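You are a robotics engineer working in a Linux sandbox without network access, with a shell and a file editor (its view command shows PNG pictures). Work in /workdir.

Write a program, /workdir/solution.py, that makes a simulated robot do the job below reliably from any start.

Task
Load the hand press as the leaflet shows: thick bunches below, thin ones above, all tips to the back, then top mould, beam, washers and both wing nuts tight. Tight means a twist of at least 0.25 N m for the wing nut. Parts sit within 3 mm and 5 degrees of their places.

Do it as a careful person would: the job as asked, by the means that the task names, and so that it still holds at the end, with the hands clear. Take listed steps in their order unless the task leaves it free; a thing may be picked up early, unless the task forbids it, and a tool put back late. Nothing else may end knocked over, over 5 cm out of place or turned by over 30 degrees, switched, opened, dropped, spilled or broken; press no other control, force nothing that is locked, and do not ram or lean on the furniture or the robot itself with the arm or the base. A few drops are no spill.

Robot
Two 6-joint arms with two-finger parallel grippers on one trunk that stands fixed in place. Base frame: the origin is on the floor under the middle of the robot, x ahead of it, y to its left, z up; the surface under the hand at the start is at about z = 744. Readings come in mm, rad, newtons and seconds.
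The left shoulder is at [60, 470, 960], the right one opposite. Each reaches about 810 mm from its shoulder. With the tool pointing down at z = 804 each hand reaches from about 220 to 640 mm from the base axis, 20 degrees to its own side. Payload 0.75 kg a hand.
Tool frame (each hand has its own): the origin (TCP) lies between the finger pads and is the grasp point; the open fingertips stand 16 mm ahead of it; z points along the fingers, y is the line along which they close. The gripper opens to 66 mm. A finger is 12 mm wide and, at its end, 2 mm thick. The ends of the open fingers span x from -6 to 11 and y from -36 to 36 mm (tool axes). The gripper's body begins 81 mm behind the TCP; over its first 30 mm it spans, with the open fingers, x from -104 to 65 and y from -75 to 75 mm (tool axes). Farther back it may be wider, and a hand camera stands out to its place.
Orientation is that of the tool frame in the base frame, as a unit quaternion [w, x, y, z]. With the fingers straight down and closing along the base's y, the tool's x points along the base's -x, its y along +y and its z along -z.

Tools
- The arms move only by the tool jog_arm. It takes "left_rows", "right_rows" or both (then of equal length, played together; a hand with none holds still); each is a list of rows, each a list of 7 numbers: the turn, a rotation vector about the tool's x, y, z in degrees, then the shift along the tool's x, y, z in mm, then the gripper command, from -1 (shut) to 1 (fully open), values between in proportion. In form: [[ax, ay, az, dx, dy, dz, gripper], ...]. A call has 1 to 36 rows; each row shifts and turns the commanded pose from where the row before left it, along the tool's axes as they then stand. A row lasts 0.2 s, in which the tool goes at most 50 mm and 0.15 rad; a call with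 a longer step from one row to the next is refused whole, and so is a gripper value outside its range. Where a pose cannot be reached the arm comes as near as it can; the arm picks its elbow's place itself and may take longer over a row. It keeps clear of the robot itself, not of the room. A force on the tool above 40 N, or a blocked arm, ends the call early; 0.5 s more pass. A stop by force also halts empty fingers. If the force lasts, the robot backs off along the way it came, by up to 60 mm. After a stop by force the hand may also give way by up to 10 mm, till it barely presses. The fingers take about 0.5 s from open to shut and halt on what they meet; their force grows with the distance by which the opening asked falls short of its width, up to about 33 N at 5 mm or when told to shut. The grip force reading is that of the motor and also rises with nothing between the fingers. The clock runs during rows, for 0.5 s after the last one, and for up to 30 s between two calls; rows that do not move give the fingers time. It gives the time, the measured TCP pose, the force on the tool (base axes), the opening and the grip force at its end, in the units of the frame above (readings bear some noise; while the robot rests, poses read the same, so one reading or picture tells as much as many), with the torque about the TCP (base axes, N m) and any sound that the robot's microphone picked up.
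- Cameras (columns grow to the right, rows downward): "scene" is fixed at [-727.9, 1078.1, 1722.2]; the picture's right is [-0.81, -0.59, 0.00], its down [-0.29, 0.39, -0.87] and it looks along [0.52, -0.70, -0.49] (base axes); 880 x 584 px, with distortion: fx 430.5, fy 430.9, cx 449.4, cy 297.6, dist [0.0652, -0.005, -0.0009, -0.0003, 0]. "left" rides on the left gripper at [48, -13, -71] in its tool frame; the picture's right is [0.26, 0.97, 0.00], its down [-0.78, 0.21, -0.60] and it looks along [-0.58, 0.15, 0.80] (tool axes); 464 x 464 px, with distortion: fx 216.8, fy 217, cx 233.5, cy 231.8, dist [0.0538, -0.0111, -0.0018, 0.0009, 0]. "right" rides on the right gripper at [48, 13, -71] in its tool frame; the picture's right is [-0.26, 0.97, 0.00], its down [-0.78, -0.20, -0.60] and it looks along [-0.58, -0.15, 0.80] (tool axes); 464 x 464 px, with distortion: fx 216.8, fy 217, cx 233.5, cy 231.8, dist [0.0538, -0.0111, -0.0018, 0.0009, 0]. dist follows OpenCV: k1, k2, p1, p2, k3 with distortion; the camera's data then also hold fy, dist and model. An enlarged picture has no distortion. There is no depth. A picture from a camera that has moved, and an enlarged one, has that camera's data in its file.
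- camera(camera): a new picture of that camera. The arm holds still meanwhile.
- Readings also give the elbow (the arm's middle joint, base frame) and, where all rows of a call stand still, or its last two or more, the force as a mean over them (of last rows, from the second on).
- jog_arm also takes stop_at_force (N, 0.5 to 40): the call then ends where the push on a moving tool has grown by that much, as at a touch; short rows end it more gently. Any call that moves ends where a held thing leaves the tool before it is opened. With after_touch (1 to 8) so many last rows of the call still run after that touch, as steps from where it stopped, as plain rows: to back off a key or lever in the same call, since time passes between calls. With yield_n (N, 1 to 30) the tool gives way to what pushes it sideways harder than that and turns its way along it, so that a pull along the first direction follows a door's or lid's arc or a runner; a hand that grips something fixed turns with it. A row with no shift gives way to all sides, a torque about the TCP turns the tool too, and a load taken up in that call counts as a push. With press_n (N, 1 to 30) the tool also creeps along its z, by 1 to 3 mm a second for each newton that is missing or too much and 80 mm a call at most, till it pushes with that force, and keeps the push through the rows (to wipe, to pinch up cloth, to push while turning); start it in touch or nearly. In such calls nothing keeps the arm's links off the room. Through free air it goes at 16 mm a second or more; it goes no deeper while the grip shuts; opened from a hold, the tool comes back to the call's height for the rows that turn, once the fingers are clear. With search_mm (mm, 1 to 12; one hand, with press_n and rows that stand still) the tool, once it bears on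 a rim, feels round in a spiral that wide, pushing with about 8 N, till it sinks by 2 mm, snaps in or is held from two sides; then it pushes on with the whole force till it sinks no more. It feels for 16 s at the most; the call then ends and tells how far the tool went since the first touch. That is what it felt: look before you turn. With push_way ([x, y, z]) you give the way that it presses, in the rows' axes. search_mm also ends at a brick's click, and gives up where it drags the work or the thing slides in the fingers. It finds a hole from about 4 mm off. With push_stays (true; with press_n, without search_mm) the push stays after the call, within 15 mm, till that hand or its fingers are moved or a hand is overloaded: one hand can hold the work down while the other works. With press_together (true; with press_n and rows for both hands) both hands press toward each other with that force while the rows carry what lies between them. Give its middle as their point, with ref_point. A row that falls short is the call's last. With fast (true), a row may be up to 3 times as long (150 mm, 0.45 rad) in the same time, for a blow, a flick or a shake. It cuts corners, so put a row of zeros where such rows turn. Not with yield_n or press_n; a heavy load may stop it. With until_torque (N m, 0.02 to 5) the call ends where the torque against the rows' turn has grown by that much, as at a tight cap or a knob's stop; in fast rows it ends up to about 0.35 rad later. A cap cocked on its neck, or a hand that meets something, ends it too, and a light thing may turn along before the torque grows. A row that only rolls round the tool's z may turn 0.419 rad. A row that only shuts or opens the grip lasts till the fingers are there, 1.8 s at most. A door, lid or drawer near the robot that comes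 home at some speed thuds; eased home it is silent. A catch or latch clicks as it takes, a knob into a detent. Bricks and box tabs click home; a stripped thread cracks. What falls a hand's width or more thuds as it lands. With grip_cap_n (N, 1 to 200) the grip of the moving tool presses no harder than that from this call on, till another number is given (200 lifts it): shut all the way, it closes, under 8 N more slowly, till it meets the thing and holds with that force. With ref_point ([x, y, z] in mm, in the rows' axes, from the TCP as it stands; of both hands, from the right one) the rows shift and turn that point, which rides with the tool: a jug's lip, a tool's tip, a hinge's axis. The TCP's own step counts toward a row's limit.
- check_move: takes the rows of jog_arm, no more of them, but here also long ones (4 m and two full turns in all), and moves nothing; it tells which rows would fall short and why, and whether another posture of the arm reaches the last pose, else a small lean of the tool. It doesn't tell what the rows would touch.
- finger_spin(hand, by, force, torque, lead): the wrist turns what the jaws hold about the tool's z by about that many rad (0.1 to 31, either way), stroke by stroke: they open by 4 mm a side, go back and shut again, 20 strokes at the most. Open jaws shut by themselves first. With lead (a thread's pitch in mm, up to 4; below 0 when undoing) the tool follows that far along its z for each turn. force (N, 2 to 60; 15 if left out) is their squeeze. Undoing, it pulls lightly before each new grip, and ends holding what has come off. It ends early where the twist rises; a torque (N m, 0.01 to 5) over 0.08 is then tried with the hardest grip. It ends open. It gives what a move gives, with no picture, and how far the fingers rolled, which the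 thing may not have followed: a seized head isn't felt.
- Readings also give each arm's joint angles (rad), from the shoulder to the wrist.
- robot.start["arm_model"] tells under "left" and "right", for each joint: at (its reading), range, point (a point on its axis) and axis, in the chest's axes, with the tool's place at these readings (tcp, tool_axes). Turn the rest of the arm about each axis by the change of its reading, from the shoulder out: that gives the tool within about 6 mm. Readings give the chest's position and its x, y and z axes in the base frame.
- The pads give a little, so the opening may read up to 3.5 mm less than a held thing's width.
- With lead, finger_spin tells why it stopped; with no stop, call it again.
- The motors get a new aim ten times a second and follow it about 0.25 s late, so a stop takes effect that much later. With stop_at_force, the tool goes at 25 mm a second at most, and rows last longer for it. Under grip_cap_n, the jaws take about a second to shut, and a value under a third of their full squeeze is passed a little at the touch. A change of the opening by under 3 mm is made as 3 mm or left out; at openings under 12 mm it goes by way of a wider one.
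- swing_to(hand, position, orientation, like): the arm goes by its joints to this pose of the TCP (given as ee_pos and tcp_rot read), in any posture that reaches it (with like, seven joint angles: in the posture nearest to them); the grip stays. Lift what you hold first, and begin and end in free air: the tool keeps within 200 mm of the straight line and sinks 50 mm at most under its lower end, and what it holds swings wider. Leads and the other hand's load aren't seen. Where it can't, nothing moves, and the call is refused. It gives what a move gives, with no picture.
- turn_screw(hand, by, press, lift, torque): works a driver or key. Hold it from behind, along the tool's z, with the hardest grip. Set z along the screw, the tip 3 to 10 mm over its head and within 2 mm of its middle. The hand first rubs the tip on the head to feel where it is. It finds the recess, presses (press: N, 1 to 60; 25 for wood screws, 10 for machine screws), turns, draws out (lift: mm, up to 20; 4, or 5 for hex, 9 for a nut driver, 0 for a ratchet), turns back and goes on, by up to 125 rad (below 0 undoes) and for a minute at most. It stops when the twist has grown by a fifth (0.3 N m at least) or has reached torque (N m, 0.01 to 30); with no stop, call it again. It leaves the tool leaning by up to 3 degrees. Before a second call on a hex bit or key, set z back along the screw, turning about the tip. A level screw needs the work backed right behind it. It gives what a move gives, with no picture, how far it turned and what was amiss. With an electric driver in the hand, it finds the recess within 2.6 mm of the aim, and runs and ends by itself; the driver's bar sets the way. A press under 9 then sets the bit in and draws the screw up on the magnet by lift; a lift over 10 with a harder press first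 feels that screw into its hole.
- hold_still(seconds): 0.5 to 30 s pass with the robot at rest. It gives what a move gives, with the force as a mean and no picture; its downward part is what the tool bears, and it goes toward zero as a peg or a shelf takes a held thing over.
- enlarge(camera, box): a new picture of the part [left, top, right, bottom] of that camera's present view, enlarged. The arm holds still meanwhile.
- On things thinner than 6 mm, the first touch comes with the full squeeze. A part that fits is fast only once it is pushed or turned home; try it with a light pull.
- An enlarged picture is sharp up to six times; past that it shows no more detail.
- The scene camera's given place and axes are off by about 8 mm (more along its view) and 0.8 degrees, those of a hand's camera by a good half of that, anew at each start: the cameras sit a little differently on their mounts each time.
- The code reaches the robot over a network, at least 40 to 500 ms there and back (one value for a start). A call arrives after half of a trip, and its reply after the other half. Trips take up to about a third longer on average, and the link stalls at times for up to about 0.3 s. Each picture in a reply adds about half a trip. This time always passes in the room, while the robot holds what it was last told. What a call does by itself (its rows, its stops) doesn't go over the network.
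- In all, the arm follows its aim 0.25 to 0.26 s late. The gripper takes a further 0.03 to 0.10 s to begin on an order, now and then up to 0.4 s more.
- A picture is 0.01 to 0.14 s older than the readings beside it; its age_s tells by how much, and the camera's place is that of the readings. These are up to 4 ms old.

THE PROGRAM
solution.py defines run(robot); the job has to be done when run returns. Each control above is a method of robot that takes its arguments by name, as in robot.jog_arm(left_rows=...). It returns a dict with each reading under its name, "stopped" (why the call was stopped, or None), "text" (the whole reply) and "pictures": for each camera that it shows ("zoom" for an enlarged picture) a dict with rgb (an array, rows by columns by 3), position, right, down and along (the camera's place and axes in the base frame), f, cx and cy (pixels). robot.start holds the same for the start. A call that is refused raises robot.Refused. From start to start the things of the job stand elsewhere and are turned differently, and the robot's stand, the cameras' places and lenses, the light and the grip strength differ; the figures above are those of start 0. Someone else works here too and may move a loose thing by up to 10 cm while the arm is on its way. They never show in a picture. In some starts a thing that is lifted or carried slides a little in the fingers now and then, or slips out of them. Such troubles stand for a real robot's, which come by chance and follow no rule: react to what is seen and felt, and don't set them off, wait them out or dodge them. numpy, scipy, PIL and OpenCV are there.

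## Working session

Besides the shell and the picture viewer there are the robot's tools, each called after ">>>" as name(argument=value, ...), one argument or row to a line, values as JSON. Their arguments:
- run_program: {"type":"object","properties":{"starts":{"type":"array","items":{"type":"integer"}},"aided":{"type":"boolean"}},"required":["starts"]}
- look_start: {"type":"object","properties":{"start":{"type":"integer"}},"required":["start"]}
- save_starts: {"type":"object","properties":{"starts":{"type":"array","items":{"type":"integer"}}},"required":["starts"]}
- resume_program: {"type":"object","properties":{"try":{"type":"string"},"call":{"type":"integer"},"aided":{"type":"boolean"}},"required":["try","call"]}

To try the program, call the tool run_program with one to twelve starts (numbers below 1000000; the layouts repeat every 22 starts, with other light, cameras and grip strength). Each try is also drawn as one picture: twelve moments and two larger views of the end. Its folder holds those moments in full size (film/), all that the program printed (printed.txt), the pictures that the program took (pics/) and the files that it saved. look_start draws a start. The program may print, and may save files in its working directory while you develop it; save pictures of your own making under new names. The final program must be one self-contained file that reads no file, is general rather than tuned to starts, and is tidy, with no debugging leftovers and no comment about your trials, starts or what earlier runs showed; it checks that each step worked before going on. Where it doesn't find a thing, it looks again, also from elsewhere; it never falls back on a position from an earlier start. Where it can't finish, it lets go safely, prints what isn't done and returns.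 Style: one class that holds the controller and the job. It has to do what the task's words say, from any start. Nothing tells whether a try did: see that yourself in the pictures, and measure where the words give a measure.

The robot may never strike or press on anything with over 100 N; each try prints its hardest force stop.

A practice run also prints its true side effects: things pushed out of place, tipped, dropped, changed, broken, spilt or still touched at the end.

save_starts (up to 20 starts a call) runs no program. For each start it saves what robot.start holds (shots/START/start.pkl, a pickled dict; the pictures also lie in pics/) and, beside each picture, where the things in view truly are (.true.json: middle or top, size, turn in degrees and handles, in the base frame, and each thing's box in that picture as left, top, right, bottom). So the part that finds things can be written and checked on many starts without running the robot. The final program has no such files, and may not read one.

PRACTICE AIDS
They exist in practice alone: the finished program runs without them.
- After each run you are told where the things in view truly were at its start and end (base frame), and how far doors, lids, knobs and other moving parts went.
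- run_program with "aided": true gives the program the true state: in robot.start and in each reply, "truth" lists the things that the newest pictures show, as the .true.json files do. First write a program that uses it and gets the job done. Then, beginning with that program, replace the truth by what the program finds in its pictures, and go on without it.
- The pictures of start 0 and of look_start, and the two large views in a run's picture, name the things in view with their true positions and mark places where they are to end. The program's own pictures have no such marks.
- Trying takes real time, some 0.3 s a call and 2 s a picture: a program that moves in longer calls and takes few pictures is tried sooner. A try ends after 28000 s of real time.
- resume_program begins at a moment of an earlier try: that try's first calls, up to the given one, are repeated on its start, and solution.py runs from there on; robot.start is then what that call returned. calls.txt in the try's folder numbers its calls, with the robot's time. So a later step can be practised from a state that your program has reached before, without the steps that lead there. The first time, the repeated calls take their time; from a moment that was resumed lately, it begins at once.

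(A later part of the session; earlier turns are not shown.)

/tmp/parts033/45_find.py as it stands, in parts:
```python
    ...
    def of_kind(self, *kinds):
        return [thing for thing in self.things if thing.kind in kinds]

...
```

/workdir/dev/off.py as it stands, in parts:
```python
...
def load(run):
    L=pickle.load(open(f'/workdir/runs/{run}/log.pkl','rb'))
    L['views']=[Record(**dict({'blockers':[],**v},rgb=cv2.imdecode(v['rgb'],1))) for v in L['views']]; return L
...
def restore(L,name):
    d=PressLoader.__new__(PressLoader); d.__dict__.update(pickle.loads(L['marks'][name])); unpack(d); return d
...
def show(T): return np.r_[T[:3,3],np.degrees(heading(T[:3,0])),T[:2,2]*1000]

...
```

```bash
cd /workdir/dev; cat parts/80_screw.py parts/90_job.py; cat t14.py t15.py; cat dbg.py build.py lg
```

```text
    # ------------------------------------------------------------------ screwing

    def easy_steps(self, hand, q, obstacles, opening):
        """Which steps of a joint path are smooth, well within reach and clear of everything."""
        easy = (self.strain(hand, q) < 4) & (q[:, 2] > 0.68)
        easy[easy] = [self.arm_room(hand, k, opening, obstacles) > 1 for k in q[easy]]
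        return easy[1:] & easy[:-1] & smooth(q)

    def swing_nut(self, way, height, angle):
        """Turns a held nut about its rod by an angle, or as far as the arm easily can."""
        hand, arm, angles = way.hand, self.arms[way.hand], np.arange(0, angle, 0.05 * np.sign(angle))
        pose = level(way.pose, self.table + height)
        q = self.solve_all(hand, pose @ turns(Z, np.degrees(angles)) @ inverse(arm.hold), arm.q[4])
        easy = self.easy_steps(hand, q, self.obstacles([arm.held]), way.hold.wide)
        easy[:easy.argmax()] = angle < 0
        if count := leading(easy & smooth(q)):
            self.follow({hand: list(q[:count + 1])}, free=angle > 0)
            way.pose = way.pose @ frame(rotation=rot_z(angles[count]))
        self.say('swing', angles[count], mm(gap(way.pose, arm.held.pose)), self.reading[hand + '_wrist_force'], self.opening(hand))  #DBG

    def start_nut(self, way):
        """Sets a held nut on the tip of its rod and turns it till the thread takes it."""
        self.settle(way.hand, level(way.pose, self.table + ROD_TOP + 11) @ inverse(self.arms[way.hand].hold), 3, 3)
        self.swing_nut(way, ROD_TOP + 11, 1.0)
        self.find_rods(way)
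        self.park(OTHER[way.hand])
        self.swing_nut(way, ROD_TOP - 4.5, -2.0)

    def sweeps(self, nut):
        """All clockwise sweeps that a hand can make round a nut, leaning at each step as suits the arm."""
        obstacles, sweeps, ring = self.obstacles([nut]), [], np.array(turns(Z, np.arange(360, -1, -4)))
        seat, poses = np.r_[nut.pose[:2, 3], self.table + NUT_SEAT], np.array([ring @ hold.pose for hold in NUT_GRIPS])
        for hand, flex in product(HANDS, (1, -1)):
            low, high = ([self.solve_all(hand, frame(seat + up * Z) @ row, flex) for row in poses] for up in (0, HOVER))
            best = (np.argmin([self.strain(hand, a) + self.strain(hand, b) + 3 * hold.cost
                               for a, b, hold in zip(low, high, NUT_GRIPS)], 0), np.arange(len(ring)))
            easy = np.tile(self.easy_steps(hand, np.array(low)[best], obstacles, OPEN) & smooth(np.array(high)[best]), 2)
            sweeps += [Record(hand=hand, flex=flex, yaws=np.radians(-4 * run), poses=poses[best][run % (len(ring) - 1)])
                       for run in np.split(np.arange(len(easy)), np.flatnonzero(~easy) + 1)[1:]
                       if len(run) > 5 and run[0] < len(ring)]
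        if not sweeps:
            raise Trouble("no hand can turn the wing nut")
        return sweeps

    def best_stroke(self, nut, most):
        """The sweep, and the step in it, that give the longest turn.

        Wings that lag behind the fingers bear on them. Near the seat only that part of a turn counts.
        """
        options, (play, most_lag) = [], (1, 1.35) if self.slack(nut) < 0.3 else (0.2, 1.7)
        for sweep in nut.sweeps:
            lag = wrap(heading(nut.pose[:3, 0]) - sweep.yaws - 0.7, np.pi) + 0.7
            worth = ((np.minimum(sweep.yaws - sweep.yaws[-1], most) - play * np.maximum(0.6 - lag, 0) + 0.2 - 0.1 * lag ** 2)
                     * ((lag > -0.3) & (lag < most_lag)) / (1 + 0.6 * self.parked(sweep.hand)))
            for tried, yaw in nut.vain:
                worth[(np.abs(sweep.yaws - yaw) < 0.15) & (tried is sweep)] /= 3
            options.append((worth.max(), sweep, worth.argmax()))
        return max(options, key=lambda option: option[0])[1:]

    @staticmethod
    def wind(nut, angle):
        nut.pose = moved(nut.pose, LEAD * angle * Z, angle * Z)

    def read_nut(self, hand, nut):
        """Measures how far a nut has turned on its rod. Gives the height at which it is seen."""
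        view = self.zoom(hand, apply(nut.pose, nut.shape.skin), 14)
        spread = leeway((0.4, 0.4, 2, 0.005, 0.005, 0.15))
        fit = self.refit(nut, [view], spread=spread)
        if fit.share < 0.75:
            fit = self.refit(nut, [view], nut.pose @ turns(Z, range(0, 180, 15)), spread)
        self.say('nut', fit.share, fit.met, mm(gap(nut.pose, fit.pose)), fit.pose[2, 3] - self.table)  #DBG
        if not self.convincing(nut, fit, 0.15):
            raise Trouble("the wing nut is not on its rod")
        self.wind(nut, wrap(gap(nut.pose, level(fit.pose, 0))[5], np.pi))
        return fit.pose[2, 3]

    def gauge(self, nut):
        """Measures from the side how high a nut stands."""
        hand = self.nearer_hand(nut.middle)
        self.park(OTHER[hand])
        self.face(hand, nut.middle, 150, unit(self.arms[hand].shoulder - nut.middle) + 0.1 * Z)
        nut.pose[2, 3] = self.read_nut(hand, nut)

    def slack(self, nut):
        """How far a nut stands above its seat."""
        return nut.pose[2, 3] - self.table - NUT_SEAT

    def twist(self, hand, nut, tools):
        """Turns a gripped nut clockwise, in short steps near its seat, and tells whether it has got tight."""
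        arm, stops = self.arms[hand], 0
        q = self.solve_all(hand, tools, arm.q[4])
        q = list(q[:leading(smooth([arm.q, *q]))])
        while q and stops < 3:
            count, facing = int(np.clip((self.slack(nut) - 0.4) / LEAD / 0.07, 2, 34)), heading(self.tool(hand)[:3, 1])
            try:
                self.follow({hand: q[:count]}, free=False, rest=1, until_torque=1.5)
            except Trouble:
                count, stops = 2 + np.argmin(norm(q - arm.q)), stops + 1
            self.say('  tw', self.slack(nut), self.reading[hand + "_ft_torque"][2], self.opening(hand), arm.q[2], (self.tool(hand)[:3, 3] - self.tool_at(hand, q[:count][-1])[:3, 3]).round(), self.reading[hand + '_wrist_force'])  #DBG
            q = q[count:]
            self.wind(nut, wrap(heading(self.tool(hand)[:3, 1]) - facing))
            if self.reading[hand + "_ft_torque"][2] > TIGHT:
                return True
        return False

    def stroke(self, nut, most):
        """Grips a nut, turns it by at most an angle and lets go. Tells whether it is tight."""
        (sweep, first), before = self.best_stroke(nut, most), self.slack(nut)
        hand, angles = sweep.hand, sweep.yaws[first] - sweep.yaws
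        tools = np.array([frame(nut.pose[:3, 3] - LEAD * angle * Z) @ pose
                          for angle, pose in zip(angles, sweep.poses) if 0 <= angle <= most])
        self.park(OTHER[hand])
        self.arms[hand].grip = OPEN
        self.travel(hand, self.solve(hand, moved(tools[0], (HOVER - before) * Z), sweep.flex))
        self.settle(hand, tools[0], 2, 1.5, 4)
        self.set_grip(hand, 0, 1, grip_cap_n=200 if before < 0.7 else 14)
        lag = np.degrees(wrap(heading(nut.pose[:3, 0]) - sweep.yaws[first] - 0.7, np.pi) + 0.7).round()  #DBG
        o = self.opening(hand)  #DBG
        tight = self.twist(hand, nut, frame(-Z) @ tools)
        self.set_grip(hand, OPEN, 1, grip_cap_n=200)
        self.lift(hand)
        self.read_nut(hand, nut)
        self.say('stroke', hand, sweep.flex, 'lag', lag, np.degrees(np.arccos(-tools[[0, len(tools) // 2, -1], 2, 2])).round(), 4 * len(tools) - 4, o, round(np.degrees((before - self.slack(nut)) / LEAD)), self.slack(nut), tight)  #DBG
        if before - self.slack(nut) < 0.2 * LEAD:
            nut.vain.append((sweep, sweep.yaws[first]))
        return tight

    def screw(self, nut, slack):
        """Runs a nut down till it stands that far above its seat or is tight. Tells whether it is tight."""
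        nut.sweeps, nut.vain, gauged = self.sweeps(nut), [], ROD_TOP
        for _ in range(120):
            if self.slack(nut) < gauged - max(1, 0.6 * gauged):
                self.gauge(nut)
                gauged = self.slack(nut)
                self.say('GAUGE', gauged)  #DBG
            if self.slack(nut) < slack + 0.1:
                break
            if self.stroke(nut, (self.slack(nut) - slack) / LEAD):
                return True
        return False

    # ------------------------------------------------------------------ the job

    def advance(self, thing, goal):
        """Makes one move that brings a thing towards a pose, and tells whether it has got there."""
        move = self.plan(thing, goal)
        hand, near = (move.pick.hand, move.pick.over) if move else (self.nearer_hand(thing.middle), None)
        self.park(OTHER[hand])
        views = self.inspect(hand, thing, near)
        threaded = self.threaded(thing)
        if threaded and thing.kind not in LAYERS:
            return True
        if not (move := self.plan(thing, goal)):
            raise Trouble(f"no hand can bring the {thing.kind} to its place")
        self.say('plan', move.pick.hand, move.cost, move.put.goal, move.pick.hold.pose[:3, 3], show(thing.pose))  #DBG
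        way = move.pick
        self.park(OTHER[way.hand])
        self.grasp(thing, way, views)
        if threaded:
            way.pose = level(thing.pose, goal[2, 3])
            self.watch(way.hand)
            self.slide_down(way)
            self.release(way)
            return True
        self.glide(way.hand, moved(self.tool(way.hand), way.rise * Z), 8)
        self.put(move.put)
        return move.put.goal

    def check_seat(self, thing):
        """Makes sure with both cameras that a thing which has been let go sits where it was meant to."""
        shape, meant = thing.shape, thing.pose
        views = [self.zoom(hand, apply(meant, shape.skin), 14) for hand in HANDS]
        fit = self.refit(thing, views, spread=leeway(THREADED if thing.kind in LAYERS else shape.loose, meant))
        miss = apply(fit.pose, shape.skin) - apply(meant, shape.skin)
        self.say('SEAT', thing.kind, fit.share, fit.met, miss[:, 2].max(), mm(gap(meant, fit.pose) @ leeway(1, self.press.pose)))  #DBG
        if not self.convincing(thing, fit) or miss[:, 2].max() > 2.5 or norm(miss.mean(0)) > 2.5:
            thing.pose = fit.pose
            raise Trouble(f"the {thing.kind} is not in its place")
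        if thing.kind not in BUNCHES:
            thing.pose = level(fit.pose, meant[2, 3])

    def load(self, kind, goal):
        """Brings a thing of this kind to a place in the press."""
        thing, troubles = max((thing for thing in self.of_kind(kind) if not thing.done), key=lambda thing: thing.middle[2]), []
        for _ in range(12):
            try:
                if self.advance(thing, goal):
                    if kind == "wing nut":
                        self.screw(thing, 0.6)
                    else:
                        self.check_seat(thing)
                    thing.done = True
                    return
            except Trouble as trouble:
                self.say('TROUBLE', trouble)  #DBG
                troubles.append(trouble)
                if len(troubles) > PATIENCE:
                    raise
                for hand in HANDS:
                    self.let_go(hand)
        raise Trouble(f"the {kind} does not get to its place")

    def tighten(self):
        """Tightens the nuts in turn, till both hold."""
        nuts = self.of_kind("wing nut")
        for nut in (*nuts, nuts[0]):
            if not self.screw(nut, -1.5):
                raise Trouble("a wing nut does not get tight")
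LAST=99
def body(d):
    if not d.things: d.take_stock(d.look_round()); d.mark('surveyed')
    n=0
    for kind,xs,z in STEPS:
        for i,x in enumerate(xs):
            n+=1
            if n>LAST: return
            if sum(t.done for t in d.of_kind(kind))>i: continue
            d.load(kind,d.press.pose@frame((x,0,z))); d.mark(str(n))
    d.tighten(); d.say('ALL TIGHT')
    for h in HANDS: d.park(h)
    print('done')
def run(robot): session(robot,body)
def body(d):
    N=[n for n in d.of_kind('wing nut') if d.on_rods(n.shape,n.pose)]; n=N[0]; d.say(show(n.pose))
    d.screw(n,0.6); d.mark('down')
    for _ in range(2): d.say('TIGHT',d.screw(n,-1.5)); d.gauge(n); tell(d,'nut')
def run(robot): session(robot,body)


import pickle, time, traceback, base64, zlib
np.set_printoptions(precision=2, suppress=True, linewidth=200)
class Dbg(PressLoader):
    def __init__(s, robot, state=None):
        s.ncall = 0; s.log = []; s.vlog = []; s.txt = open('log.txt', 'w'); s.marks = {}; s.fits = []
        if state is None: super().__init__(robot)
        else:
            s.__dict__.update(pickle.loads(zlib.decompress(base64.b64decode(state)))); s.robot = robot; unpack(s)
    def call(s, name, **k):
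        t = time.time(); r = super().call(name, **k); s.ncall += 1
        s.log.append(dict(n=s.ncall, name=name, k={a: b for a, b in k.items() if 'rows' not in a}, wall=time.time() - t, r={a: b for a, b in r.items() if a not in ('pictures', 'text')}, q={h: s.arms[h].q.copy() for h in HANDS}, cmd={h: s.arms[h].command.copy() for h in HANDS}))
        if r.get('stopped'): s.say('STOPPED', r['stopped'])
        odd = {a: b for a, b in r.items() if not a.startswith(('left_', 'right_', 'chest', 'clock', 'truth', 'text', 'pictures', 'stop', 'taken')) and 'joints allow' not in a}
        if odd and name != 'enlarge': s.say('ODD', odd)
        if 'truth' in r: s.truth = r['truth']
        return r
    def make_view(s, hand, picture):
        v = super().make_view(hand, picture); v.n = s.ncall
        d = {a: b for a, b in v.__dict__.items() if a not in ('light', 'free')}; d['rgb'] = cv2.imencode('.jpg', v.rgb, [cv2.IMWRITE_JPEG_QUALITY, 96, cv2.IMWRITE_JPEG_SAMPLING_FACTOR, cv2.IMWRITE_JPEG_SAMPLING_FACTOR_444])[1]; d['things'] = [(t.kind, t.pose.copy()) for t in s.things]; s.vlog.append(d); return v
    def refit(s, thing, views, *a, **k):
        f = super().refit(thing, views, *a, **k); s.fits.append(([v.n for v in views], thing.kind, f.pose)); return f
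    def say(s, *a): print('[%d %.0fs]' % (s.ncall, s.reading['clock']), *[round(float(x), 2) if isinstance(x, float) else x for x in a], file=s.txt, flush=True)
    def mark(s, name):
        D = {k: v for k, v in s.__dict__.items() if k not in ('robot', 'log', 'vlog', 'txt', 'marks', 'fits')}
        s.marks[name] = pickle.dumps(pack(D)); s.say('MARK', name)
    def finish(s, **extra):
        pickle.dump(dict(log=s.log, views=s.vlog, marks=s.marks, fits=s.fits, start=s.robot.start, **extra), open('log.pkl', 'wb'))
def session(robot, body):
    d = Dbg(robot, STATE)
    if STATE is not None:
        d.reading = dict(robot.start)
    try: body(d)
    except Exception: d.say(traceback.format_exc()); print(traceback.format_exc()[-80:])
    d.finish()
def mm(g): return (g * np.repeat([1, 1000], 3)).round(1)
def show(T): return np.r_[T[:3, 3], np.degrees(heading(T[:3, 0])), T[:2, 2] * 1000].round(1)

def pack(D):
    T = D['things']; ix = lambda v: ('#', T.index(v)) if isinstance(v, Thing) else v
    D = {k: ix(v) for k, v in D.items()}; D['things'] = [{k: ix(v) for k, v in vars(t).items() if k not in ('shape', 'screens')} for t in T]
    D['arms'] = {h: Record(**{k: ix(v) for k, v in vars(a).items()}) for h, a in D['arms'].items()}; return D
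def unpack(s):
    T = [Thing(t['kind'], t['pose']) for t in s.things]
    for t, u in zip(T, s.things): t.__dict__.update(u)
    s.things = T
    for o in [s, *T, *s.arms.values()]:
        for k, v in list(vars(o).items()):
            if isinstance(v, tuple) and len(v) == 2 and isinstance(v[0], str) and v[0] == '#': setattr(o, k, T[v[1]])
def get(d, kind): return [t for t in d.things if t.kind == kind][0]
def ball(c, r): return np.array(c) + r * np.r_[np.eye(3), -np.eye(3)]
def lag(d, h='left'): a = d.arms[h]; T, p, x = d.chain(h, a.q); return (np.linalg.solve(np.vstack([np.cross(x, T[:3, 3] - p).T, x.T]), gap(T, a.command)) * 1000).round(0)
def tell(d, name): d.say([(t['centre'], t['yaw'], t['tilt']) for t in getattr(d, 'truth', []) if name in t['name']])
def state(d, tag, h='left'): d.say(tag, d.tool(h)[:3, 3] - Z * d.table, 'open', d.opening(h), d.reading[h + '_grasp_force'], 'lag', lag(d, h), 'F', d.reading[h + '_wrist_force'], d.reading[h + '_ft_torque'])
import sys,glob,pickle,zlib,base64
def source(): return ''.join(open(f).read() for f in sorted(glob.glob('/workdir/dev/parts/*.py')))
if __name__=='__main__':
    s=source()
    if len(sys.argv)>1:
        s+=open('/workdir/dev/dbg.py').read()+'\nSTATE=None\n'
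        if len(sys.argv)>2:
            m=pickle.load(open(f'/workdir/runs/{sys.argv[2]}/log.pkl','rb'))['marks'][sys.argv[3]]
            s+='STATE=%r\n'%base64.b64encode(zlib.compress(m)); print('resume at call',pickle.loads(m)['ncall'])
        s+=open(sys.argv[1]).read()
    compile(s,'solution.py','exec'); open('/workdir/solution.py','w').write(s)
#!/bin/bash
# lg run [grep pattern] : compact log
grep -E "${2:-.}" /workdir/runs/$1/log.txt | grep -v "stops so far" | sed -E 's/ +/ /g; s/\[ /[/g; s/ \]/]/g; s/\. / /g; s/\.\]/]/g; s/ [0-9]+s\]/]/; s/-0 /0 /g; s/ \(the readings.*//; s/; the commanded.*//; s/the force on the tool passed its limit//' | cut -c1-${W:-150}
```

>>> resume_program(
  try="031_start0",
  call=235,
  aided=true,
)

```text
start 0: the program ran to its end; ended at 1576 s after 324 calls; force stops 12, the hardest at 43 N; side effects: none; picture: runs/034_start0/film.png
truly, at the start (base frame, mm): middle mould middle [436.0, 110.0, 757.0], turned -85.0 degrees; top mould middle [639.0, 539.0, 761.0], turned 154.0 degrees; press beam middle [425.0, 524.0, 754.0], turned -84.0 degrees; thick bunch middle [613.0, -118.0, 762.0], turned 4.0 degrees; thick bunch middle [616.0, -154.0, 762.0], turned 4.0 degrees; thick bunch middle [517.0, -421.0, 754.0], turned -53.0 degrees; thick bunch middle [631.0, -416.0, 754.0], turned -88.0 degrees; thick bunch middle [708.0, -216.0, 759.0], turned -28.0 degrees; thick bunch middle [734.0, -312.0, 758.0], turned 2.0 degrees; thin bunch middle [643.0, -55.0, 752.0], turned 3.0 degrees; thin bunch middle [436.0, -166.0, 760.0], turned 4.0 degrees; thin bunch middle [332.0, -258.0, 752.0], turned -92.0 degrees; thin bunch middle [441.0, -238.0, 760.0], turned -176.0 degrees; thin bunch middle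 [390.0, -428.0, 752.0], turned -83.0 degrees; thin bunch middle [445.0, -310.0, 760.0], turned 4.0 degrees; press washer middle [358.0, 411.0, 761.0], turned -86.0 degrees
truly, at the end (base frame, mm): middle mould middle [606.0, 127.0, 793.0], turned -86.0 degrees; top mould middle [606.0, 128.0, 823.0], turned -86.0 degrees; press beam middle [606.0, 126.0, 854.0], turned 94.0 degrees; thick bunch middle [613.0, -118.0, 762.0], turned 4.0 degrees; thick bunch middle [616.0, -154.0, 762.0], turned 4.0 degrees; thick bunch middle [517.0, -421.0, 754.0], turned -53.0 degrees; thick bunch middle [631.0, -416.0, 754.0], turned -88.0 degrees; thick bunch middle [708.0, -216.0, 759.0], turned -28.0 degrees; thick bunch middle [734.0, -312.0, 758.0], turned 2.0 degrees; thin bunch middle [643.0, -55.0, 752.0], turned 3.0 degrees; thin bunch middle [436.0, -166.0, 760.0], turned 4.0 degrees; thin bunch middle [332.0, -258.0, 752.0], turned -92.0 degrees; thin bunch middle [441.0, -238.0, 760.0], turned -176.0 degrees; thin bunch middle [390.0, -428.0, 752.0], turned -83.0 degrees; thin bunch middle [445.0, -310.0, 760.0], turned 4.0 degrees; press washer middle [598.0, 257.0, 871.0], turned 109.0 degrees
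```

```bash
cd /workdir/dev; ./lg 034_start0 "stroke|GAUGE|TIGHT|Error|Trouble" | tail -50; ./lg 034_start0 "stroke|tw |STOP" | tail -50
```

```text
[239] GAUGE 9.15
[248] stroke right 1 lag 28.0 [68 52 68] 56 13.9 82 8.8 False
[256] stroke left 1 lag 25.0 [64 50 58] 48 14.5 61 8.55 False
[268] stroke right 1 lag 64.0 [68 52 68] 56 41.6 110 8.09 False
[276] stroke left 1 lag 34.0 [64 50 58] 48 14.9 71 7.79 False
[286] stroke right 1 lag 64.0 [68 52 68] 56 40.9 108 7.34 False
[294] stroke left 1 lag 36.0 [64 50 58] 48 13.9 75 7.03 False
[306] stroke right 1 lag 61.0 [68 52 68] 56 36.0 115 6.55 False
[315] stroke left 1 lag 26.0 [64 50 58] 48 14.9 65 6.28 False
[324] stroke right 1 lag 61.0 [68 52 68] 56 35.0 105 5.84 False
[334] stroke left 1 lag 35.0 [64 50 58] 48 13.9 80 5.51 False
[343] stroke right 1 lag 55.0 [68 52 68] 56 28.4 100 5.09 False
[352] stroke left 1 lag 35.0 [64 50 58] 48 14.5 74 4.78 False
[362] stroke right 1 lag 61.0 [68 52 68] 56 33.7 106 4.34 False
[372] stroke left 1 lag 35.0 [64 50 58] 48 12.5 84 3.99 False
[381] stroke right 1 lag 51.0 [68 52 68] 56 28.7 96 3.59 False
[384] GAUGE 3.53
[391] stroke left 1 lag 34.0 [64 50 58] 48 14.2 70 3.23 False
[400] stroke right 1 lag 64.0 [68 52 68] 56 41.2 107 2.79 False
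[410] stroke left 1 lag 36.0 [64 50 58] 48 12.9 75 2.47 False
[420] stroke right 1 lag 62.0 [68 52 68] 56 40.6 106 2.03 False
[431] stroke left 1 lag 35.0 [64 50 58] 48 14.5 75 1.72 False
[440] stroke right 1 lag 61.0 [68 52 68] 56 31.7 105 1.28 False
[443] GAUGE 1.33
[454] stroke left 1 lag 37.0 [64 50 58] 48 11.9 84 0.98 False
[466] stroke right 1 lag 54.0 [68 52 68] 56 36.6 101 0.56 False
[469] GAUGE 0.49
[479] stroke left 1 lag 33.0 [64 50 58] 48 14.2 55 0.26 False
[490] stroke left 1 lag -2.0 [52 52 58] 28 14.2 25 0.15 False
[507] stroke right 1 lag 53.0 [68 52 68] 56 12.5 100 -0.26 False
[518] stroke left 1 lag 34.0 [64 50 58] 48 13.5 46 -0.45 False
[529] stroke left 1 lag -0.0 [54 50 58] 36 15.5 22 -0.54 False
[531] GAUGE -0.33
[545] stroke right 1 lag 66.0 [68 52 68] 56 41.6 96 -0.73 True
[545] TIGHT True
[550] GAUGE -0.82
[557] stroke left 1 lag 48.0 [64 50 58] 48 35.3 -1 -0.82 True
[557] TIGHT True
[463] tw 0.91 0.28 12.5 0.78 [0 1 2] [-10.5, -9.7, 9.2]
[466] stroke right 1 lag 54.0 [68 52 68] 56 36.6 101 0.56 False
[473] STOPPED stopped in row 5 (left hand):  at 40 N
[473] tw 0.49 -0.21 13.5 0.83 [3 -1 -3] [0.3, 0.7, -0.5]
[474] STOPPED stopped in row 5 (left hand):  at 40 N
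[474] tw 0.46 0.1 13.5 0.82 [4 -3 -3] [7.5, -6.3, -2.0]
[475] tw 0.4 -0.03 13.5 0.79 [2 -3 -2] [1.2, -3.4, -4.4]
[476] STOPPED stopped in row 4 (left hand):  at 40 N
[476] tw 0.35 -0.12 13.5 0.8 [2 -3 -1] [-8.6, 5.5, -4.6]
[479] stroke left 1 lag 33.0 [64 50 58] 48 14.2 55 0.26 False
[484] tw 0.26 0.03 13.9 0.81 [1 -1 1] [-15.5, 12.8, 0.3]
[485] tw 0.24 0.03 13.9 0.81 [0 -1 2] [-10.5, 7.0, -0.9]
[486] tw 0.21 0.09 3.0 0.81 [1 -3 6] [-12.0, 5.2, 4.2]
[487] tw 0.17 -0.16 3.0 0.83 [1 0 6] [-7.0, 6.5, 11.6]
[490] stroke left 1 lag -2.0 [52 52 58] 28 14.2 25 0.15 False
[497] STOPPED stopped in row 1 (right hand):  at 43 N
[498] tw 0.15 0.29 12.5 0.82 [1 0 -1] [16.7, 7.0, 0.3]
[499] tw 0.14 0.27 12.5 0.84 [2 2 -2] [28.4, 16.6, -0.3]
[500] STOPPED stopped in row 3 (right hand):  at 40 N
[500] tw 0.1 0.09 12.5 0.82 [4 5 -3] [2.6, 3.1, 0.1]
[501] tw 0.07 0.0 12.5 0.8 [3 2 -1] [6.1, 4.0, -2.4]
[502] tw 0.02 0.08 12.5 0.8 [3 1 -0] [-5.6, -8.1, 1.2]
[503] tw -0.01 0.3 12.5 0.82 [0 0 1] [-15.0, -16.3, 7.2]
[504] tw -0.04 0.46 12.2 0.8 [-2 0 3] [-24.5, -22.8, 11.3]
[507] stroke right 1 lag 53.0 [68 52 68] 56 12.5 100 -0.26 False
[512] tw -0.26 0.41 13.5 0.82 [1 -1 -2] [20.8, -23.3, -12.3]
[513] STOPPED stopped in row 3 (left hand):  at 40 N
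[513] tw -0.27 -0.18 13.2 0.83 [4 -1 -2] [2.1, -1.0, 0.0]
[514] STOPPED stopped in row 4 (left hand):  at 40 N
[514] tw -0.29 -0.16 13.5 0.82 [4 -2 -2] [-6.8, 9.2, -5.8]
[515] STOPPED stopped in row 3 (left hand):  at 40 N
[515] tw -0.34 0.09 13.5 0.81 [4 -3 -2] [13.1, -9.2, -2.3]
[518] stroke left 1 lag 34.0 [64 50 58] 48 13.5 46 -0.45 False
[522] tw -0.45 -0.11 14.9 0.82 [0 0 -1] [-2.4, 2.1, -7.7]
[523] tw -0.47 -0.06 14.5 0.81 [1 -1 -1] [-7.6, 7.2, -2.7]
[524] tw -0.5 0.12 14.5 0.81 [1 -2 -1] [-3.3, 1.4, -3.2]
[525] tw -0.53 0.23 14.2 0.82 [1 -1 -0] [-10.4, 4.8, 0.0]
[526] tw -0.57 0.07 14.2 0.84 [-1 1 1] [-1.8, 2.3, 6.9]
[529] stroke left 1 lag -0.0 [54 50 58] 36 15.5 22 -0.54 False
[536] tw -0.33 0.56 40.6 0.81 [0 2 -1] [28.1, 16.6, -10.0]
[537] tw -0.34 0.04 14.9 0.84 [0 0 -5] [21.0, 14.1, -4.5]
[538] STOPPED stopped in row 3 (right hand):  at 40 N
[538] tw -0.37 0.23 14.5 0.82 [2 3 -5] [6.6, 5.5, -0.2]
[539] tw -0.41 -0.01 14.5 0.81 [2 1 -4] [10.4, 7.1, -2.1]
[540] tw -0.46 0.24 14.5 0.8 [1 0 -3] [-6.7, -9.6, -0.6]
[541] tw -0.49 0.88 14.9 0.83 [-2 0 -3] [-20.8, -22.3, 7.7]
[542] tw -0.52 1.92 18.2 0.79 [-3 2 -2] [-18.4, -22.1, 9.1]
[545] stroke right 1 lag 66.0 [68 52 68] 56 41.6 96 -0.73 True
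[554] tw -0.82 1.57 36.3 0.82 [3 1 -1] [21.9, -25.8, -13.6]
[557] stroke left 1 lag 48.0 [64 50 58] 48 35.3 -1 -0.82 True
```

```bash
cd /workdir/dev; cat off.py ed.py p1.py py lr; nproc; ls /workdir/shots | tr '\n' ' '
```

```text
"""offline helpers: from off import *"""
import os; os.environ['OPENBLAS_NUM_THREADS']='1'
import build, sys, glob, json, types
open('/tmp/sol_%d.py'%os.getpid(),'w').write(build.source()); exec(compile(build.source(),'/tmp/sol_%d.py'%os.getpid(),'exec'))
import pickle, time
from plot import *
np.set_printoptions(precision=2,suppress=True,linewidth=200)
def load(run):
    L=pickle.load(open(f'/workdir/runs/{run}/log.pkl','rb'))
    L['views']=[Record(**dict({'blockers':[],**v},rgb=cv2.imdecode(v['rgb'],1))) for v in L['views']]; return L
def fresh(start): return PressLoader(Record(start=start))
def restore(L,name):
    d=PressLoader.__new__(PressLoader); d.__dict__.update(pickle.loads(L['marks'][name])); unpack(d); return d
S12=[0,1,2,3,4,5,6,8,11,12,14,17]
S20=list(range(20))
def survey(s): return load(('006' if s in S12 else '017')+f'_start{s}')
def cal(s):
    L=survey(s); d=fresh(L['start']); V,D=pickle.load(open(f'/tmp/cal{s}.pkl','rb')); d.__dict__.update(D); unpack(d)
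    for h in HANDS: d.arms[h].limits=fresh(L['start']).arms[h].limits
    for t in d.of_kind(*SMALL): t.pose=d.grounded(t.shape,t.pose)
    return d,[d.prepare(v) for v in V],L

def overlay(d,v,items,scale=1.0):
    im=cv2.resize(v.rgb[...,::-1],None,fx=scale,fy=scale,interpolation=cv2.INTER_CUBIC if scale>1 else cv2.INTER_AREA)
    for th,pose in items:
        _,U,N=d.shown_edges(v,th,pose)
        for u in U: cv2.circle(im,tuple(np.round(((u+.5)*scale-.5)*8).astype(int)),6,(255,255,0),-1,cv2.LINE_AA,3)
    return im
def mm(g): return (g * np.repeat([1, 1000], 3)).round(1)
PressLoader.say=lambda s,*a:None
def show(T): return np.r_[T[:3,3],np.degrees(heading(T[:3,0])),T[:2,2]*1000]

def pack(D):
    T = D['things']; ix = lambda v: ('#', T.index(v)) if isinstance(v, Thing) else v
    D = {k: ix(v) for k, v in D.items()}; D['things'] = [{k: ix(v) for k, v in vars(t).items() if k not in ('shape', 'screens')} for t in T]
    D['arms'] = {h: Record(**{k: ix(v) for k, v in vars(a).items()}) for h, a in D['arms'].items()}; return D
def unpack(s):
    T = [Thing(t['kind'], t['pose']) for t in s.things]
    for t, u in zip(T, s.things): t.__dict__.update(u)
    s.things = T
    for o in [s, *T, *s.arms.values()]:
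        for k, v in list(vars(o).items()):
            if isinstance(v, tuple) and len(v) == 2 and isinstance(v[0], str) and v[0] == '#': setattr(o, k, T[v[1]])
def truth(d,L):
    """true things, shifted into our frame by the big parts"""
    T=L['start']['truth']; names={'middle mould':'middle mould','top mould':'top mould','beam':'press beam'}
    A=np.array([[t for t in T if t['name']==names[th.kind]][0]['centre'][:2] for th in d.things if th.kind in names]); B=np.array([th.pose[:2,3] for th in d.things if th.kind in names])
    return [dict(t,centre=np.array(t['centre'])+np.r_[(B-A).mean(0),0]) for t in T]
def scene(L,n):
    """the loader with things as at picture n, and that view"""
    d=restore(L,list(L['marks'])[0]); v=[v for v in L['views'] if v.n==n][0]; v=Record(**vars(v)); d.prepare(v)
    for t,(k,p) in zip(d.things,v.things):
        t.pose=p; t.done=k=='press' or (k in LAYERS and d.on_rods(t.shape,p) and abs(p[2,3]-d.table-[z for kk,_,z in STEPS if kk==k][0])<.01)
    e=[e for e in L['log'] if e['n']==n][0]; d.reading=e['r']
    for h in HANDS: d.arms[h].q=e['q'][h]
    return d,v
def sub(f,a,b,n=1):
    p='/workdir/dev/'+(f if f.endswith('.py') else __import__('glob').glob('parts/'+f+'*',root_dir='/workdir/dev')[0]); s=open(p).read()
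    assert s.count(a)>=1 and (n==0 or s.count(a)==n),(f,a[:60],s.count(a)); open(p,'w').write(s.replace(a,b))
def method(f,name,new):
    """replace a method (or top-level function) by new text"""
    import re,glob
    p=glob.glob('/workdir/dev/parts/'+f+'*')[0]; s=open(p).read()
    m=re.search(r'^( *)(@\w+\n *)?def %s\(.*?(?=^\n+\1\S|^\n+\S|\Z)'%name,s,re.S|re.M); assert m,name
    open(p,'w').write(s[:m.start()]+(new.strip('\n')+'\n' if new else '')+s[m.end()+(0 if new else 1):])
from off import *
from multiprocessing import Pool
cv2.setNumThreads(1)
def one(s):
    d,V,L=cal(s); out='%2d'%s; t0=time.time()
    for kind,xs,z in STEPS:
        out+=' |'
        for x,th in zip(xs,d.of_kind(kind)):
            goal=d.press.pose@frame((x,0,z)); o=''
            for _ in range(4):
                if KIND and kind not in KIND: break
                try: m=d.plan(th,goal)
                except Trouble: o+='XXX'; break
                if not o: o='%d'%m.cost
                o+=m.pick.hand[0]; th.pose=m.put.pose; o+='_'*int(kind=='thick bunch' and th.pose[2,3]<d.table+15)
                if kind=='wing nut' and th.pose[2,2]>.5: th.pose=level(th.pose,d.table)
                if m.put.goal: break
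            th.pose=goal; th.done=True; out+=' '+o if o else ''
    print(out,'%.0fs'%(time.time()-t0),flush=True)
KIND=os.environ.get('K')
with Pool(2) as p: p.map(one,list(map(int,sys.argv[1:])) or S20,1)
#!/bin/bash
cd /workdir/dev; PYTHONPATH=/workdir/dev:$PYTHONPATH python3 "$@"
#!/bin/bash
/workdir/dev/lg $1 | awk -F'[][]' "\$2>=$2 && \$2<=$3"
2
0 1 10 11 12 13 14 15 16 17 18 19 2 3 4 5 6 7 8 9 
```

```bash
cd /workdir/dev; ./lg 033_start3 "." | awk '/MARK 12/{f=1} f' | head -50
```

```text
[480] MARK 12
[486] inspect thin bunch 0.47 66 [1 0.17 -0.63] 1.37 38.66
[492] inspect thin bunch 0.22 31 [-0.79 1.25 -1.27] 1.78 49.52
[525] TROUBLE no place to look from
[530] inspect thin bunch 0.3 43 [-1.17 7.3 -9.83] 0.6 46.55
[536] inspect thin bunch 0.31 43 [6.39 -0.59 -3.84] 0.71 37.79
[573] inspect thin bunch 0.47 66 [2.19 1.31 0.54] 1.99 40.86
[612] inspect thin bunch 0.32 45 [8.59 -0.3 -6.65] 0.77 32.68
[645] TROUBLE the thin bunch is nowhere to be seen
[650] inspect thin bunch 0.4 56 [4.9 2.41 4.6] 0.62 46.51
[656] inspect thin bunch 0.34 47 [2.01 -0.3 -2.18] 0.67 42.77
[692] inspect thin bunch 0.45 64 [1.5 -0.01 0.99] 2.0 40.67
[731] inspect thin bunch 0.47 66 [1.39 -0.08 0.96] 2.0 40.82
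[766] TROUBLE the thin bunch is nowhere to be seen
[771] inspect thin bunch 0.47 66 [0.59 0.3 -0.91] 1.87 37.94
[777] inspect thin bunch 0.31 44 [-0.34 1.25 -1.27] 1.79 48.97
[810] TROUBLE no place to look from
[810] Traceback (most recent call last):
 File "solution.py", line 1906, in session
 try: body(d)
 ~~~~^^^
 File "solution.py", line 1939, in body
 d.load(kind,d.press.pose@frame((x,0,z))); d.mark(str(n))
 ~~~~~~^^^^^^^^^^^^^^^^^^^^^^^^^^^^^^^^^^
 File "solution.py", line 1851, in load
 if self.advance(thing, goal):
 ~~~~~~~~~~~~^^^^^^^^^^^^^
 File "solution.py", line 1813, in advance
 views = self.inspect(hand, thing, near)
 File "solution.py", line 1493, in inspect
 views, flat = self.close_ups(hand, thing, near), level(thing.pose, thing.pose[2, 3])
 ~~~~~~~~~~~~~~^^^^^^^^^^^^^^^^^^^
 File "solution.py", line 1486, in close_ups
 first = self.close_up(hand, thing, Z - 0.45 * across, near)
 File "solution.py", line 1476, in close_up
 self.face(hand, thing.middle, 120 + thing.shape.size, side, near)
 ~~~~~~~~~^^^^^^^^^^^^^^^^^^^^^^^^^^^^^^^^^^^^^^^^^^^^^^^^^^^^^^^^
 File "solution.py", line 1311, in face
 raise Trouble("no place to look from")
<run_path>.Trouble: no place to look from
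```

```bash
cd /workdir/dev; cat ov.py; ./py - <<'E'
from off import *
L=load('033_start3')
print([(v.n,v.hand) for v in L['views'] if 478<v.n<500])
d=restore(L,'12')
for t in d.of_kind('thin bunch'): print(t.done,show(t.pose))
print([ (t['name'],t['centre']) for t in L['start']['truth'] if 'thin' in t['name']])
E
```

```text
"""ov.py run kind size cols n...: overlay of the pose known at the NEXT picture-less moment (refit offline from the logged pose)"""
from off import *
L=load(sys.argv[1]); d=restore(L,list(L['marks'])[0]) if L['marks'] else None; sz=int(sys.argv[3]); ims=[]
for a in sys.argv[5:]:
    lo,hi=map(int,(a.split('-')*2)[:2])
    for v in L['views']:
        if lo<=v.n<=hi:
            d.prepare(v); T=[Thing(k,p) for k,p in v.things if any(w in k for w in sys.argv[2].split(','))]
            F=[(Thing(k,p),p) for n,k,p in L.get('fits',[]) if v.n in n][-1:]
            im=overlay(d,v,[(t,t.pose) for t in T],sz/len(v.rgb))
            for th,pose in F:
                for u in d.shown_edges(v,th,pose)[1]: cv2.circle(im,tuple(np.round(((u+.5)*sz/len(v.rgb)-.5)*8).astype(int)),6,(255,0,255),-1,cv2.LINE_AA,3)
            cv2.putText(im,str(v.n),(3,14),0,.5,(0,255,255),1); ims.append(im)
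mosaic(ims,int(sys.argv[4]))
[(479, 'left'), (480, 'right'), (484, 'right'), (486, 'right'), (488, 'right'), (490, 'right'), (492, 'right'), (496, 'left'), (497, 'right'), (499, 'left')]
True [ 556.31  -53.85  808.2  -103.03  -39.16 -169.18]
True [ 572.09   14.35  808.2  -103.03 -112.75 -487.12]
True [ 587.88   82.54  808.2  -103.03    0.      0.  ]
True [ 579.98   48.45  808.2  -103.03    0.      0.  ]
True [ 564.2   -19.75  808.2  -103.03  -77.13 -333.21]
False [ 185.31 -340.03  754.56  173.01   -0.33  -14.6 ]
[('thin bunch', [337.0, -184.0, 762.0]), ('thin bunch', [229.0, -179.0, 754.0]), ('thin bunch', [327.0, -255.0, 762.0]), ('thin bunch', [535.0, -187.0, 754.0]), ('thin bunch', [317.0, -326.0, 762.0]), ('thin bunch', [192.0, -338.0, 754.0])]
```

```bash
cd /workdir/dev; ./py ov.py 033_start3 thin 400 3 484 486 488 490 492
```

```text
(no output)
```

View /tmp/m.png

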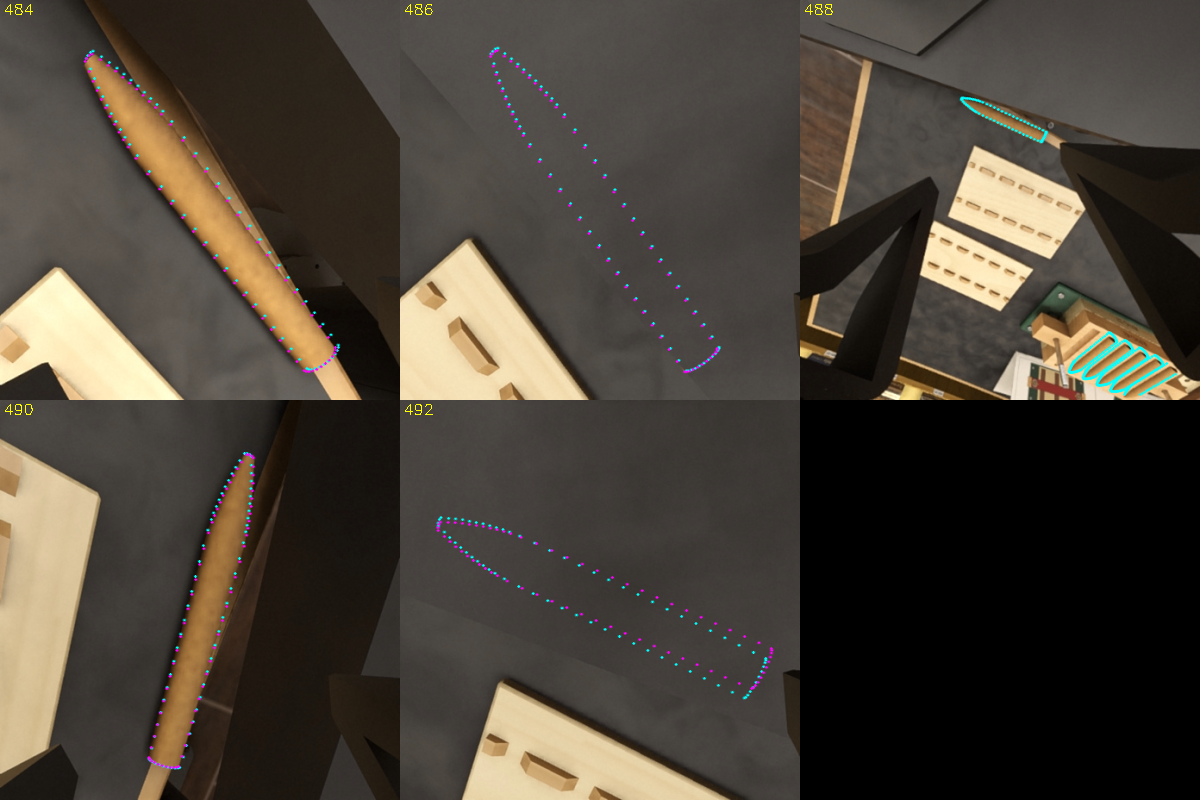

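```bash
cd /workdir/dev; for s in 0 3 9 14; do echo == $s; ./lg 033_start$s "SEAT th" | sed 's/SEAT //; s/ bunch//' | tr '\n' ';'; echo; ./lg 033_start$s "." | grep -B2 TROUBLE | head -24; done
```

```text
== 0
[73] thick 0.8 49 0.35 [-0.6 -0.4 -0.4 -6.3 35.8 4.5];[119] thick 0.74 57 1.35 [0.5 -0.7 0.9 0.6 -45.3 0.2];[163] thick 0.55 62 0.84 [0.3 1.2 0.6 -0.6 -18.3 0.7];[187] thick 0.85 61 1.26 [0.6 -1 0.8 3.9 -34.1 -2.1];[228] thick 0.7 55 1.6 [0.6 -1 0.4 16.7 -35.9 0.4];[266] thick 0.82 56 0.64 [0.3 0.5 0.4 -1.6 -13.6 -1.1];[305] thick 0.89 67 0.55 [0.1 -0.1 0.3 3 -7.4 -2.6];[383] thin 0.85 61 1.24 [0.1 -0.3 1 3 -12.7 -1.9];[426] thin 0.71 71 0.64 [0 -0.7 0.5 1.6 -2.8 -4];[468] thin 0.81 80 1.05 [0.1 -1.3 0.7 5 -23.6 -2];[515] thin 0.78 49 1.16 [0.2 -0.6 0.2 15 -9.5 2.2];[573] thin 0.85 64 1.9 [0.1 -1.7 0.3 24.6 -11.2 -0.7];[595] thin 0.93 68 0.78 [0.2 -1.9 0.1 10.3 -1.8 -4.6];
[159] at put 6 [-1.2 0.5 5 0.1 -51.9 -0] [30.91 0.31]
[163] SEAT thick bunch 0.55 62 0.84 [0.3 1.2 0.6 -0.6 -18.3 0.7]
[163] TROUBLE the thick bunch is not in its place
--
[537] plan left 20.59 True [0 -8.95 9.18] [374.6 -46.7 753.2 -116.1 -2 -3.1]
[539] hover 0.0 0 [0 0 0] [35.06 0]
[539] TROUBLE the thin bunch has moved
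--
[763] hold 0.85 115 [-0.7 -0.7 0.7 0.9 -33 1.8] [0.3 0.3 0.5 7.5 6.1 2.7]
[767] STOPPED stopped in row 5 (left hand): the held thing left the tool
[767] TROUBLE stopped in row 5 (left hand): the held thing left the tool
== 3
[92] thick 0.82 63 1.25 [0.5 -0.6 0.5 9 -36.6 -1.4];[154] thick 0.83 65 1.35 [0.5 -0.4 0.6 9.6 -41.9 -0.9];[178] thick 0.86 63 2.03 [-0.2 -0.3 1.7 -2.1 -19.4 0.3];[220] thick 0.85 58 1.18 [0.4 -0.8 0.5 10.7 -10.5 -0.7];[244] thick 0.93 71 0.59 [-0.2 -0.6 0.3 3.2 17.3 1.1];[269] thick 0.96 49 0.24 [0.4 -0.9 0 4 1.8 2.2];[340] thin 0.92 72 1.12 [-0.1 -0.2 0.8 5.2 -8.4 -2.8];[369] thin 0.78 75 3.99 [-0.4 -0.4 2.9 17.2 -3.8 -5.9];[395] thin 0.82 84 1.13 [-0.2 -1.5 0.8 5.3 -9.1 -2.2];[419] thin 0.92 55 1.06 [-0.7 -1.3 1 0.6 6.9 -2];[448] thin 0.95 69 0.46 [-0.6 -1 0.2 4 -6.3 0.2];[480] thin 0.95 53 -0.49 [0.1 0 -0.6 1.5 2.8 -0.2];
[60] shut 20.0 4.8
[62] STOPPED stopped in row 13 (left hand): the held thing left the tool
[62] TROUBLE stopped in row 13 (left hand): the held thing left the tool
--
[121] shut 19.8 6.7
[123] STOPPED stopped in row 10 (left hand): the held thing left the tool
[123] TROUBLE stopped in row 10 (left hand): the held thing left the tool
--
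[365] at put 10 [0.2 -1.4 8.6 -14.9 -44.3 -0.5] [-36.06 29.93]
[369] SEAT thin bunch 0.78 75 3.99 [-0.4 -0.4 2.9 17.2 -3.8 -5.9]
[369] TROUBLE the thin bunch is not in its place
--
[486] inspect thin bunch 0.47 66 [1 0.17 -0.63] 1.37 38.66
[492] inspect thin bunch 0.22 31 [-0.79 1.25 -1.27] 1.78 49.52
[525] TROUBLE no place to look from
--
[573] inspect thin bunch 0.47 66 [2.19 1.31 0.54] 1.99 40.86
[612] inspect thin bunch 0.32 45 [8.59 -0.3 -6.65] 0.77 32.68
[645] TROUBLE the thin bunch is nowhere to be seen
--
[692] inspect thin bunch 0.45 64 [1.5 -0.01 0.99] 2.0 40.67
[731] inspect thin bunch 0.47 66 [1.39 -0.08 0.96] 2.0 40.82
[766] TROUBLE the thin bunch is nowhere to be seen
[771] inspect thin bunch 0.47 66 [0.59 0.3 -0.91] 1.87 37.94
== 9
[73] thick 0.81 30 0.06 [-0.2 -0.7 -0.2 -3.9 0.1 6.5];[104] thick 0.96 50 1.07 [-0.3 -1 0.8 3.2 9.7 -2.4];[128] thick 0.89 64 0.85 [-0.2 0.2 -0.1 14.3 -3.2 -3.3];[154] thick 0.84 64 1.34 [-0.3 -1.1 0.1 18.9 16 -4.2];[177] thick 0.84 62 1.72 [-0.2 -0.4 1.5 -2.8 -7.7 -2.2];[209] thick 0.91 63 1.57 [-0.4 -0.6 1.1 6.2 20.8 0.4];[269] thin 0.85 63 1.99 [-0.1 -2.3 1.8 -2.5 -9.8 -1.1];[295] thin 0.96 71 1.06 [0.3 -2.1 0.7 5.1 -3.6 -1.7];[319] thin 0.96 52 1.04 [-0.7 -1 0.6 6.8 0.3 1];[344] thin 0.94 60 0.71 [-0.9 -0.5 0.6 2.1 0.5 2.2];[369] thin 0.87 67 0.8 [-0.6 -1.4 0.4 5.9 3.6 2.2];[394] thin 0.91 60 0.82 [-0.9 -1.3 0.1 10.3 -3.1 3.4];[424] thin 0.81 80 3.3 [-0.4 -0.1 1.6 25.3 11 -7.3];[461] thin 0.8 82 0.91 [-0.6 -1.5 0.5 5.3 14 1.7];
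[265] at put 10 [-1.8 -0.9 8.7 0.4 -46.5 -2.9] [-32.5 29.47]
[269] SEAT thin bunch 0.85 63 1.99 [-0.1 -2.3 1.8 -2.5 -9.8 -1.1]
[269] TROUBLE the thin bunch is not in its place
--
[420] at put 6 [0.7 -2.2 6.6 -1 -55 -1.9] [23.66 0.48]
[424] SEAT thin bunch 0.81 80 3.3 [-0.4 -0.1 1.6 25.3 11 -7.3]
[424] TROUBLE the thin bunch is not in its place
--
[429] plan right 138.33 True [0 -6.71 13.8] [480.3 -29 795.3 -86.4 -13.6 -0.7]
[431] hover 0.6 27 [-1.5 -0.5 -0.2] [21.56 -0.05]
[431] TROUBLE the thin bunch has moved
--
[435] plan right 138.42 True [0 -6.71 13.8] [480.3 -28.9 795.1 -86.5 -15.3 -2.8]
[437] hover 0.61 28 [-1.18 -0.59 -0.27] [21.66 -0.24]
[437] TROUBLE the thin bunch has moved
== 14
[60] thick 0.94 49 0.23 [-0.3 0.3 0.2 0.5 -0.1 4.1];[103] thick 0.91 67 1.04 [0.5 -0.7 0.7 2.2 -28.1 -2.6];[150] thick 0.91 68 0.94 [0.5 -0.6 0.7 0.5 -19.2 -6.5];[176] thick 0.87 68 1.0 [0.5 0 0.7 2 -26.1 -2.5];[217] thick 0.92 71 0.98 [0.5 -0.9 0.6 5.2 -16.4 -2.7];[260] thick 0.96 52 0.06 [-0.6 -1 -0.2 4.3 4.6 -2.4];[312] thin 0.84 56 -0.06 [-0.9 -0.3 -0.1 1.1 1.2 0.9];[364] thin 0.87 65 0.15 [-0.8 -0.5 0 -2.2 2.1 2.2];[393] thin 0.95 91 1.14 [0.3 -1.2 0.8 4.8 -3.2 -2.9];[415] thin 0.91 64 -0.18 [-0.9 -0.2 -0.4 -2.4 -3.6 3];[441] thin 0.92 73 1.06 [0.2 -1.1 0.6 7.1 -8.6 -4.2];[479] thin 0.94 60 0.07 [-0.9 -0.2 -0.2 -4.7 0.3 4];
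[333] plan left 18.35 True [0 2.99 12.6] [324.2 1.6 752 -96.7 -0.6 -9.5]
[335] hover 0.0 0 [0 0 0] [-7.06 0.21]
[335] TROUBLE the thin bunch has moved
```

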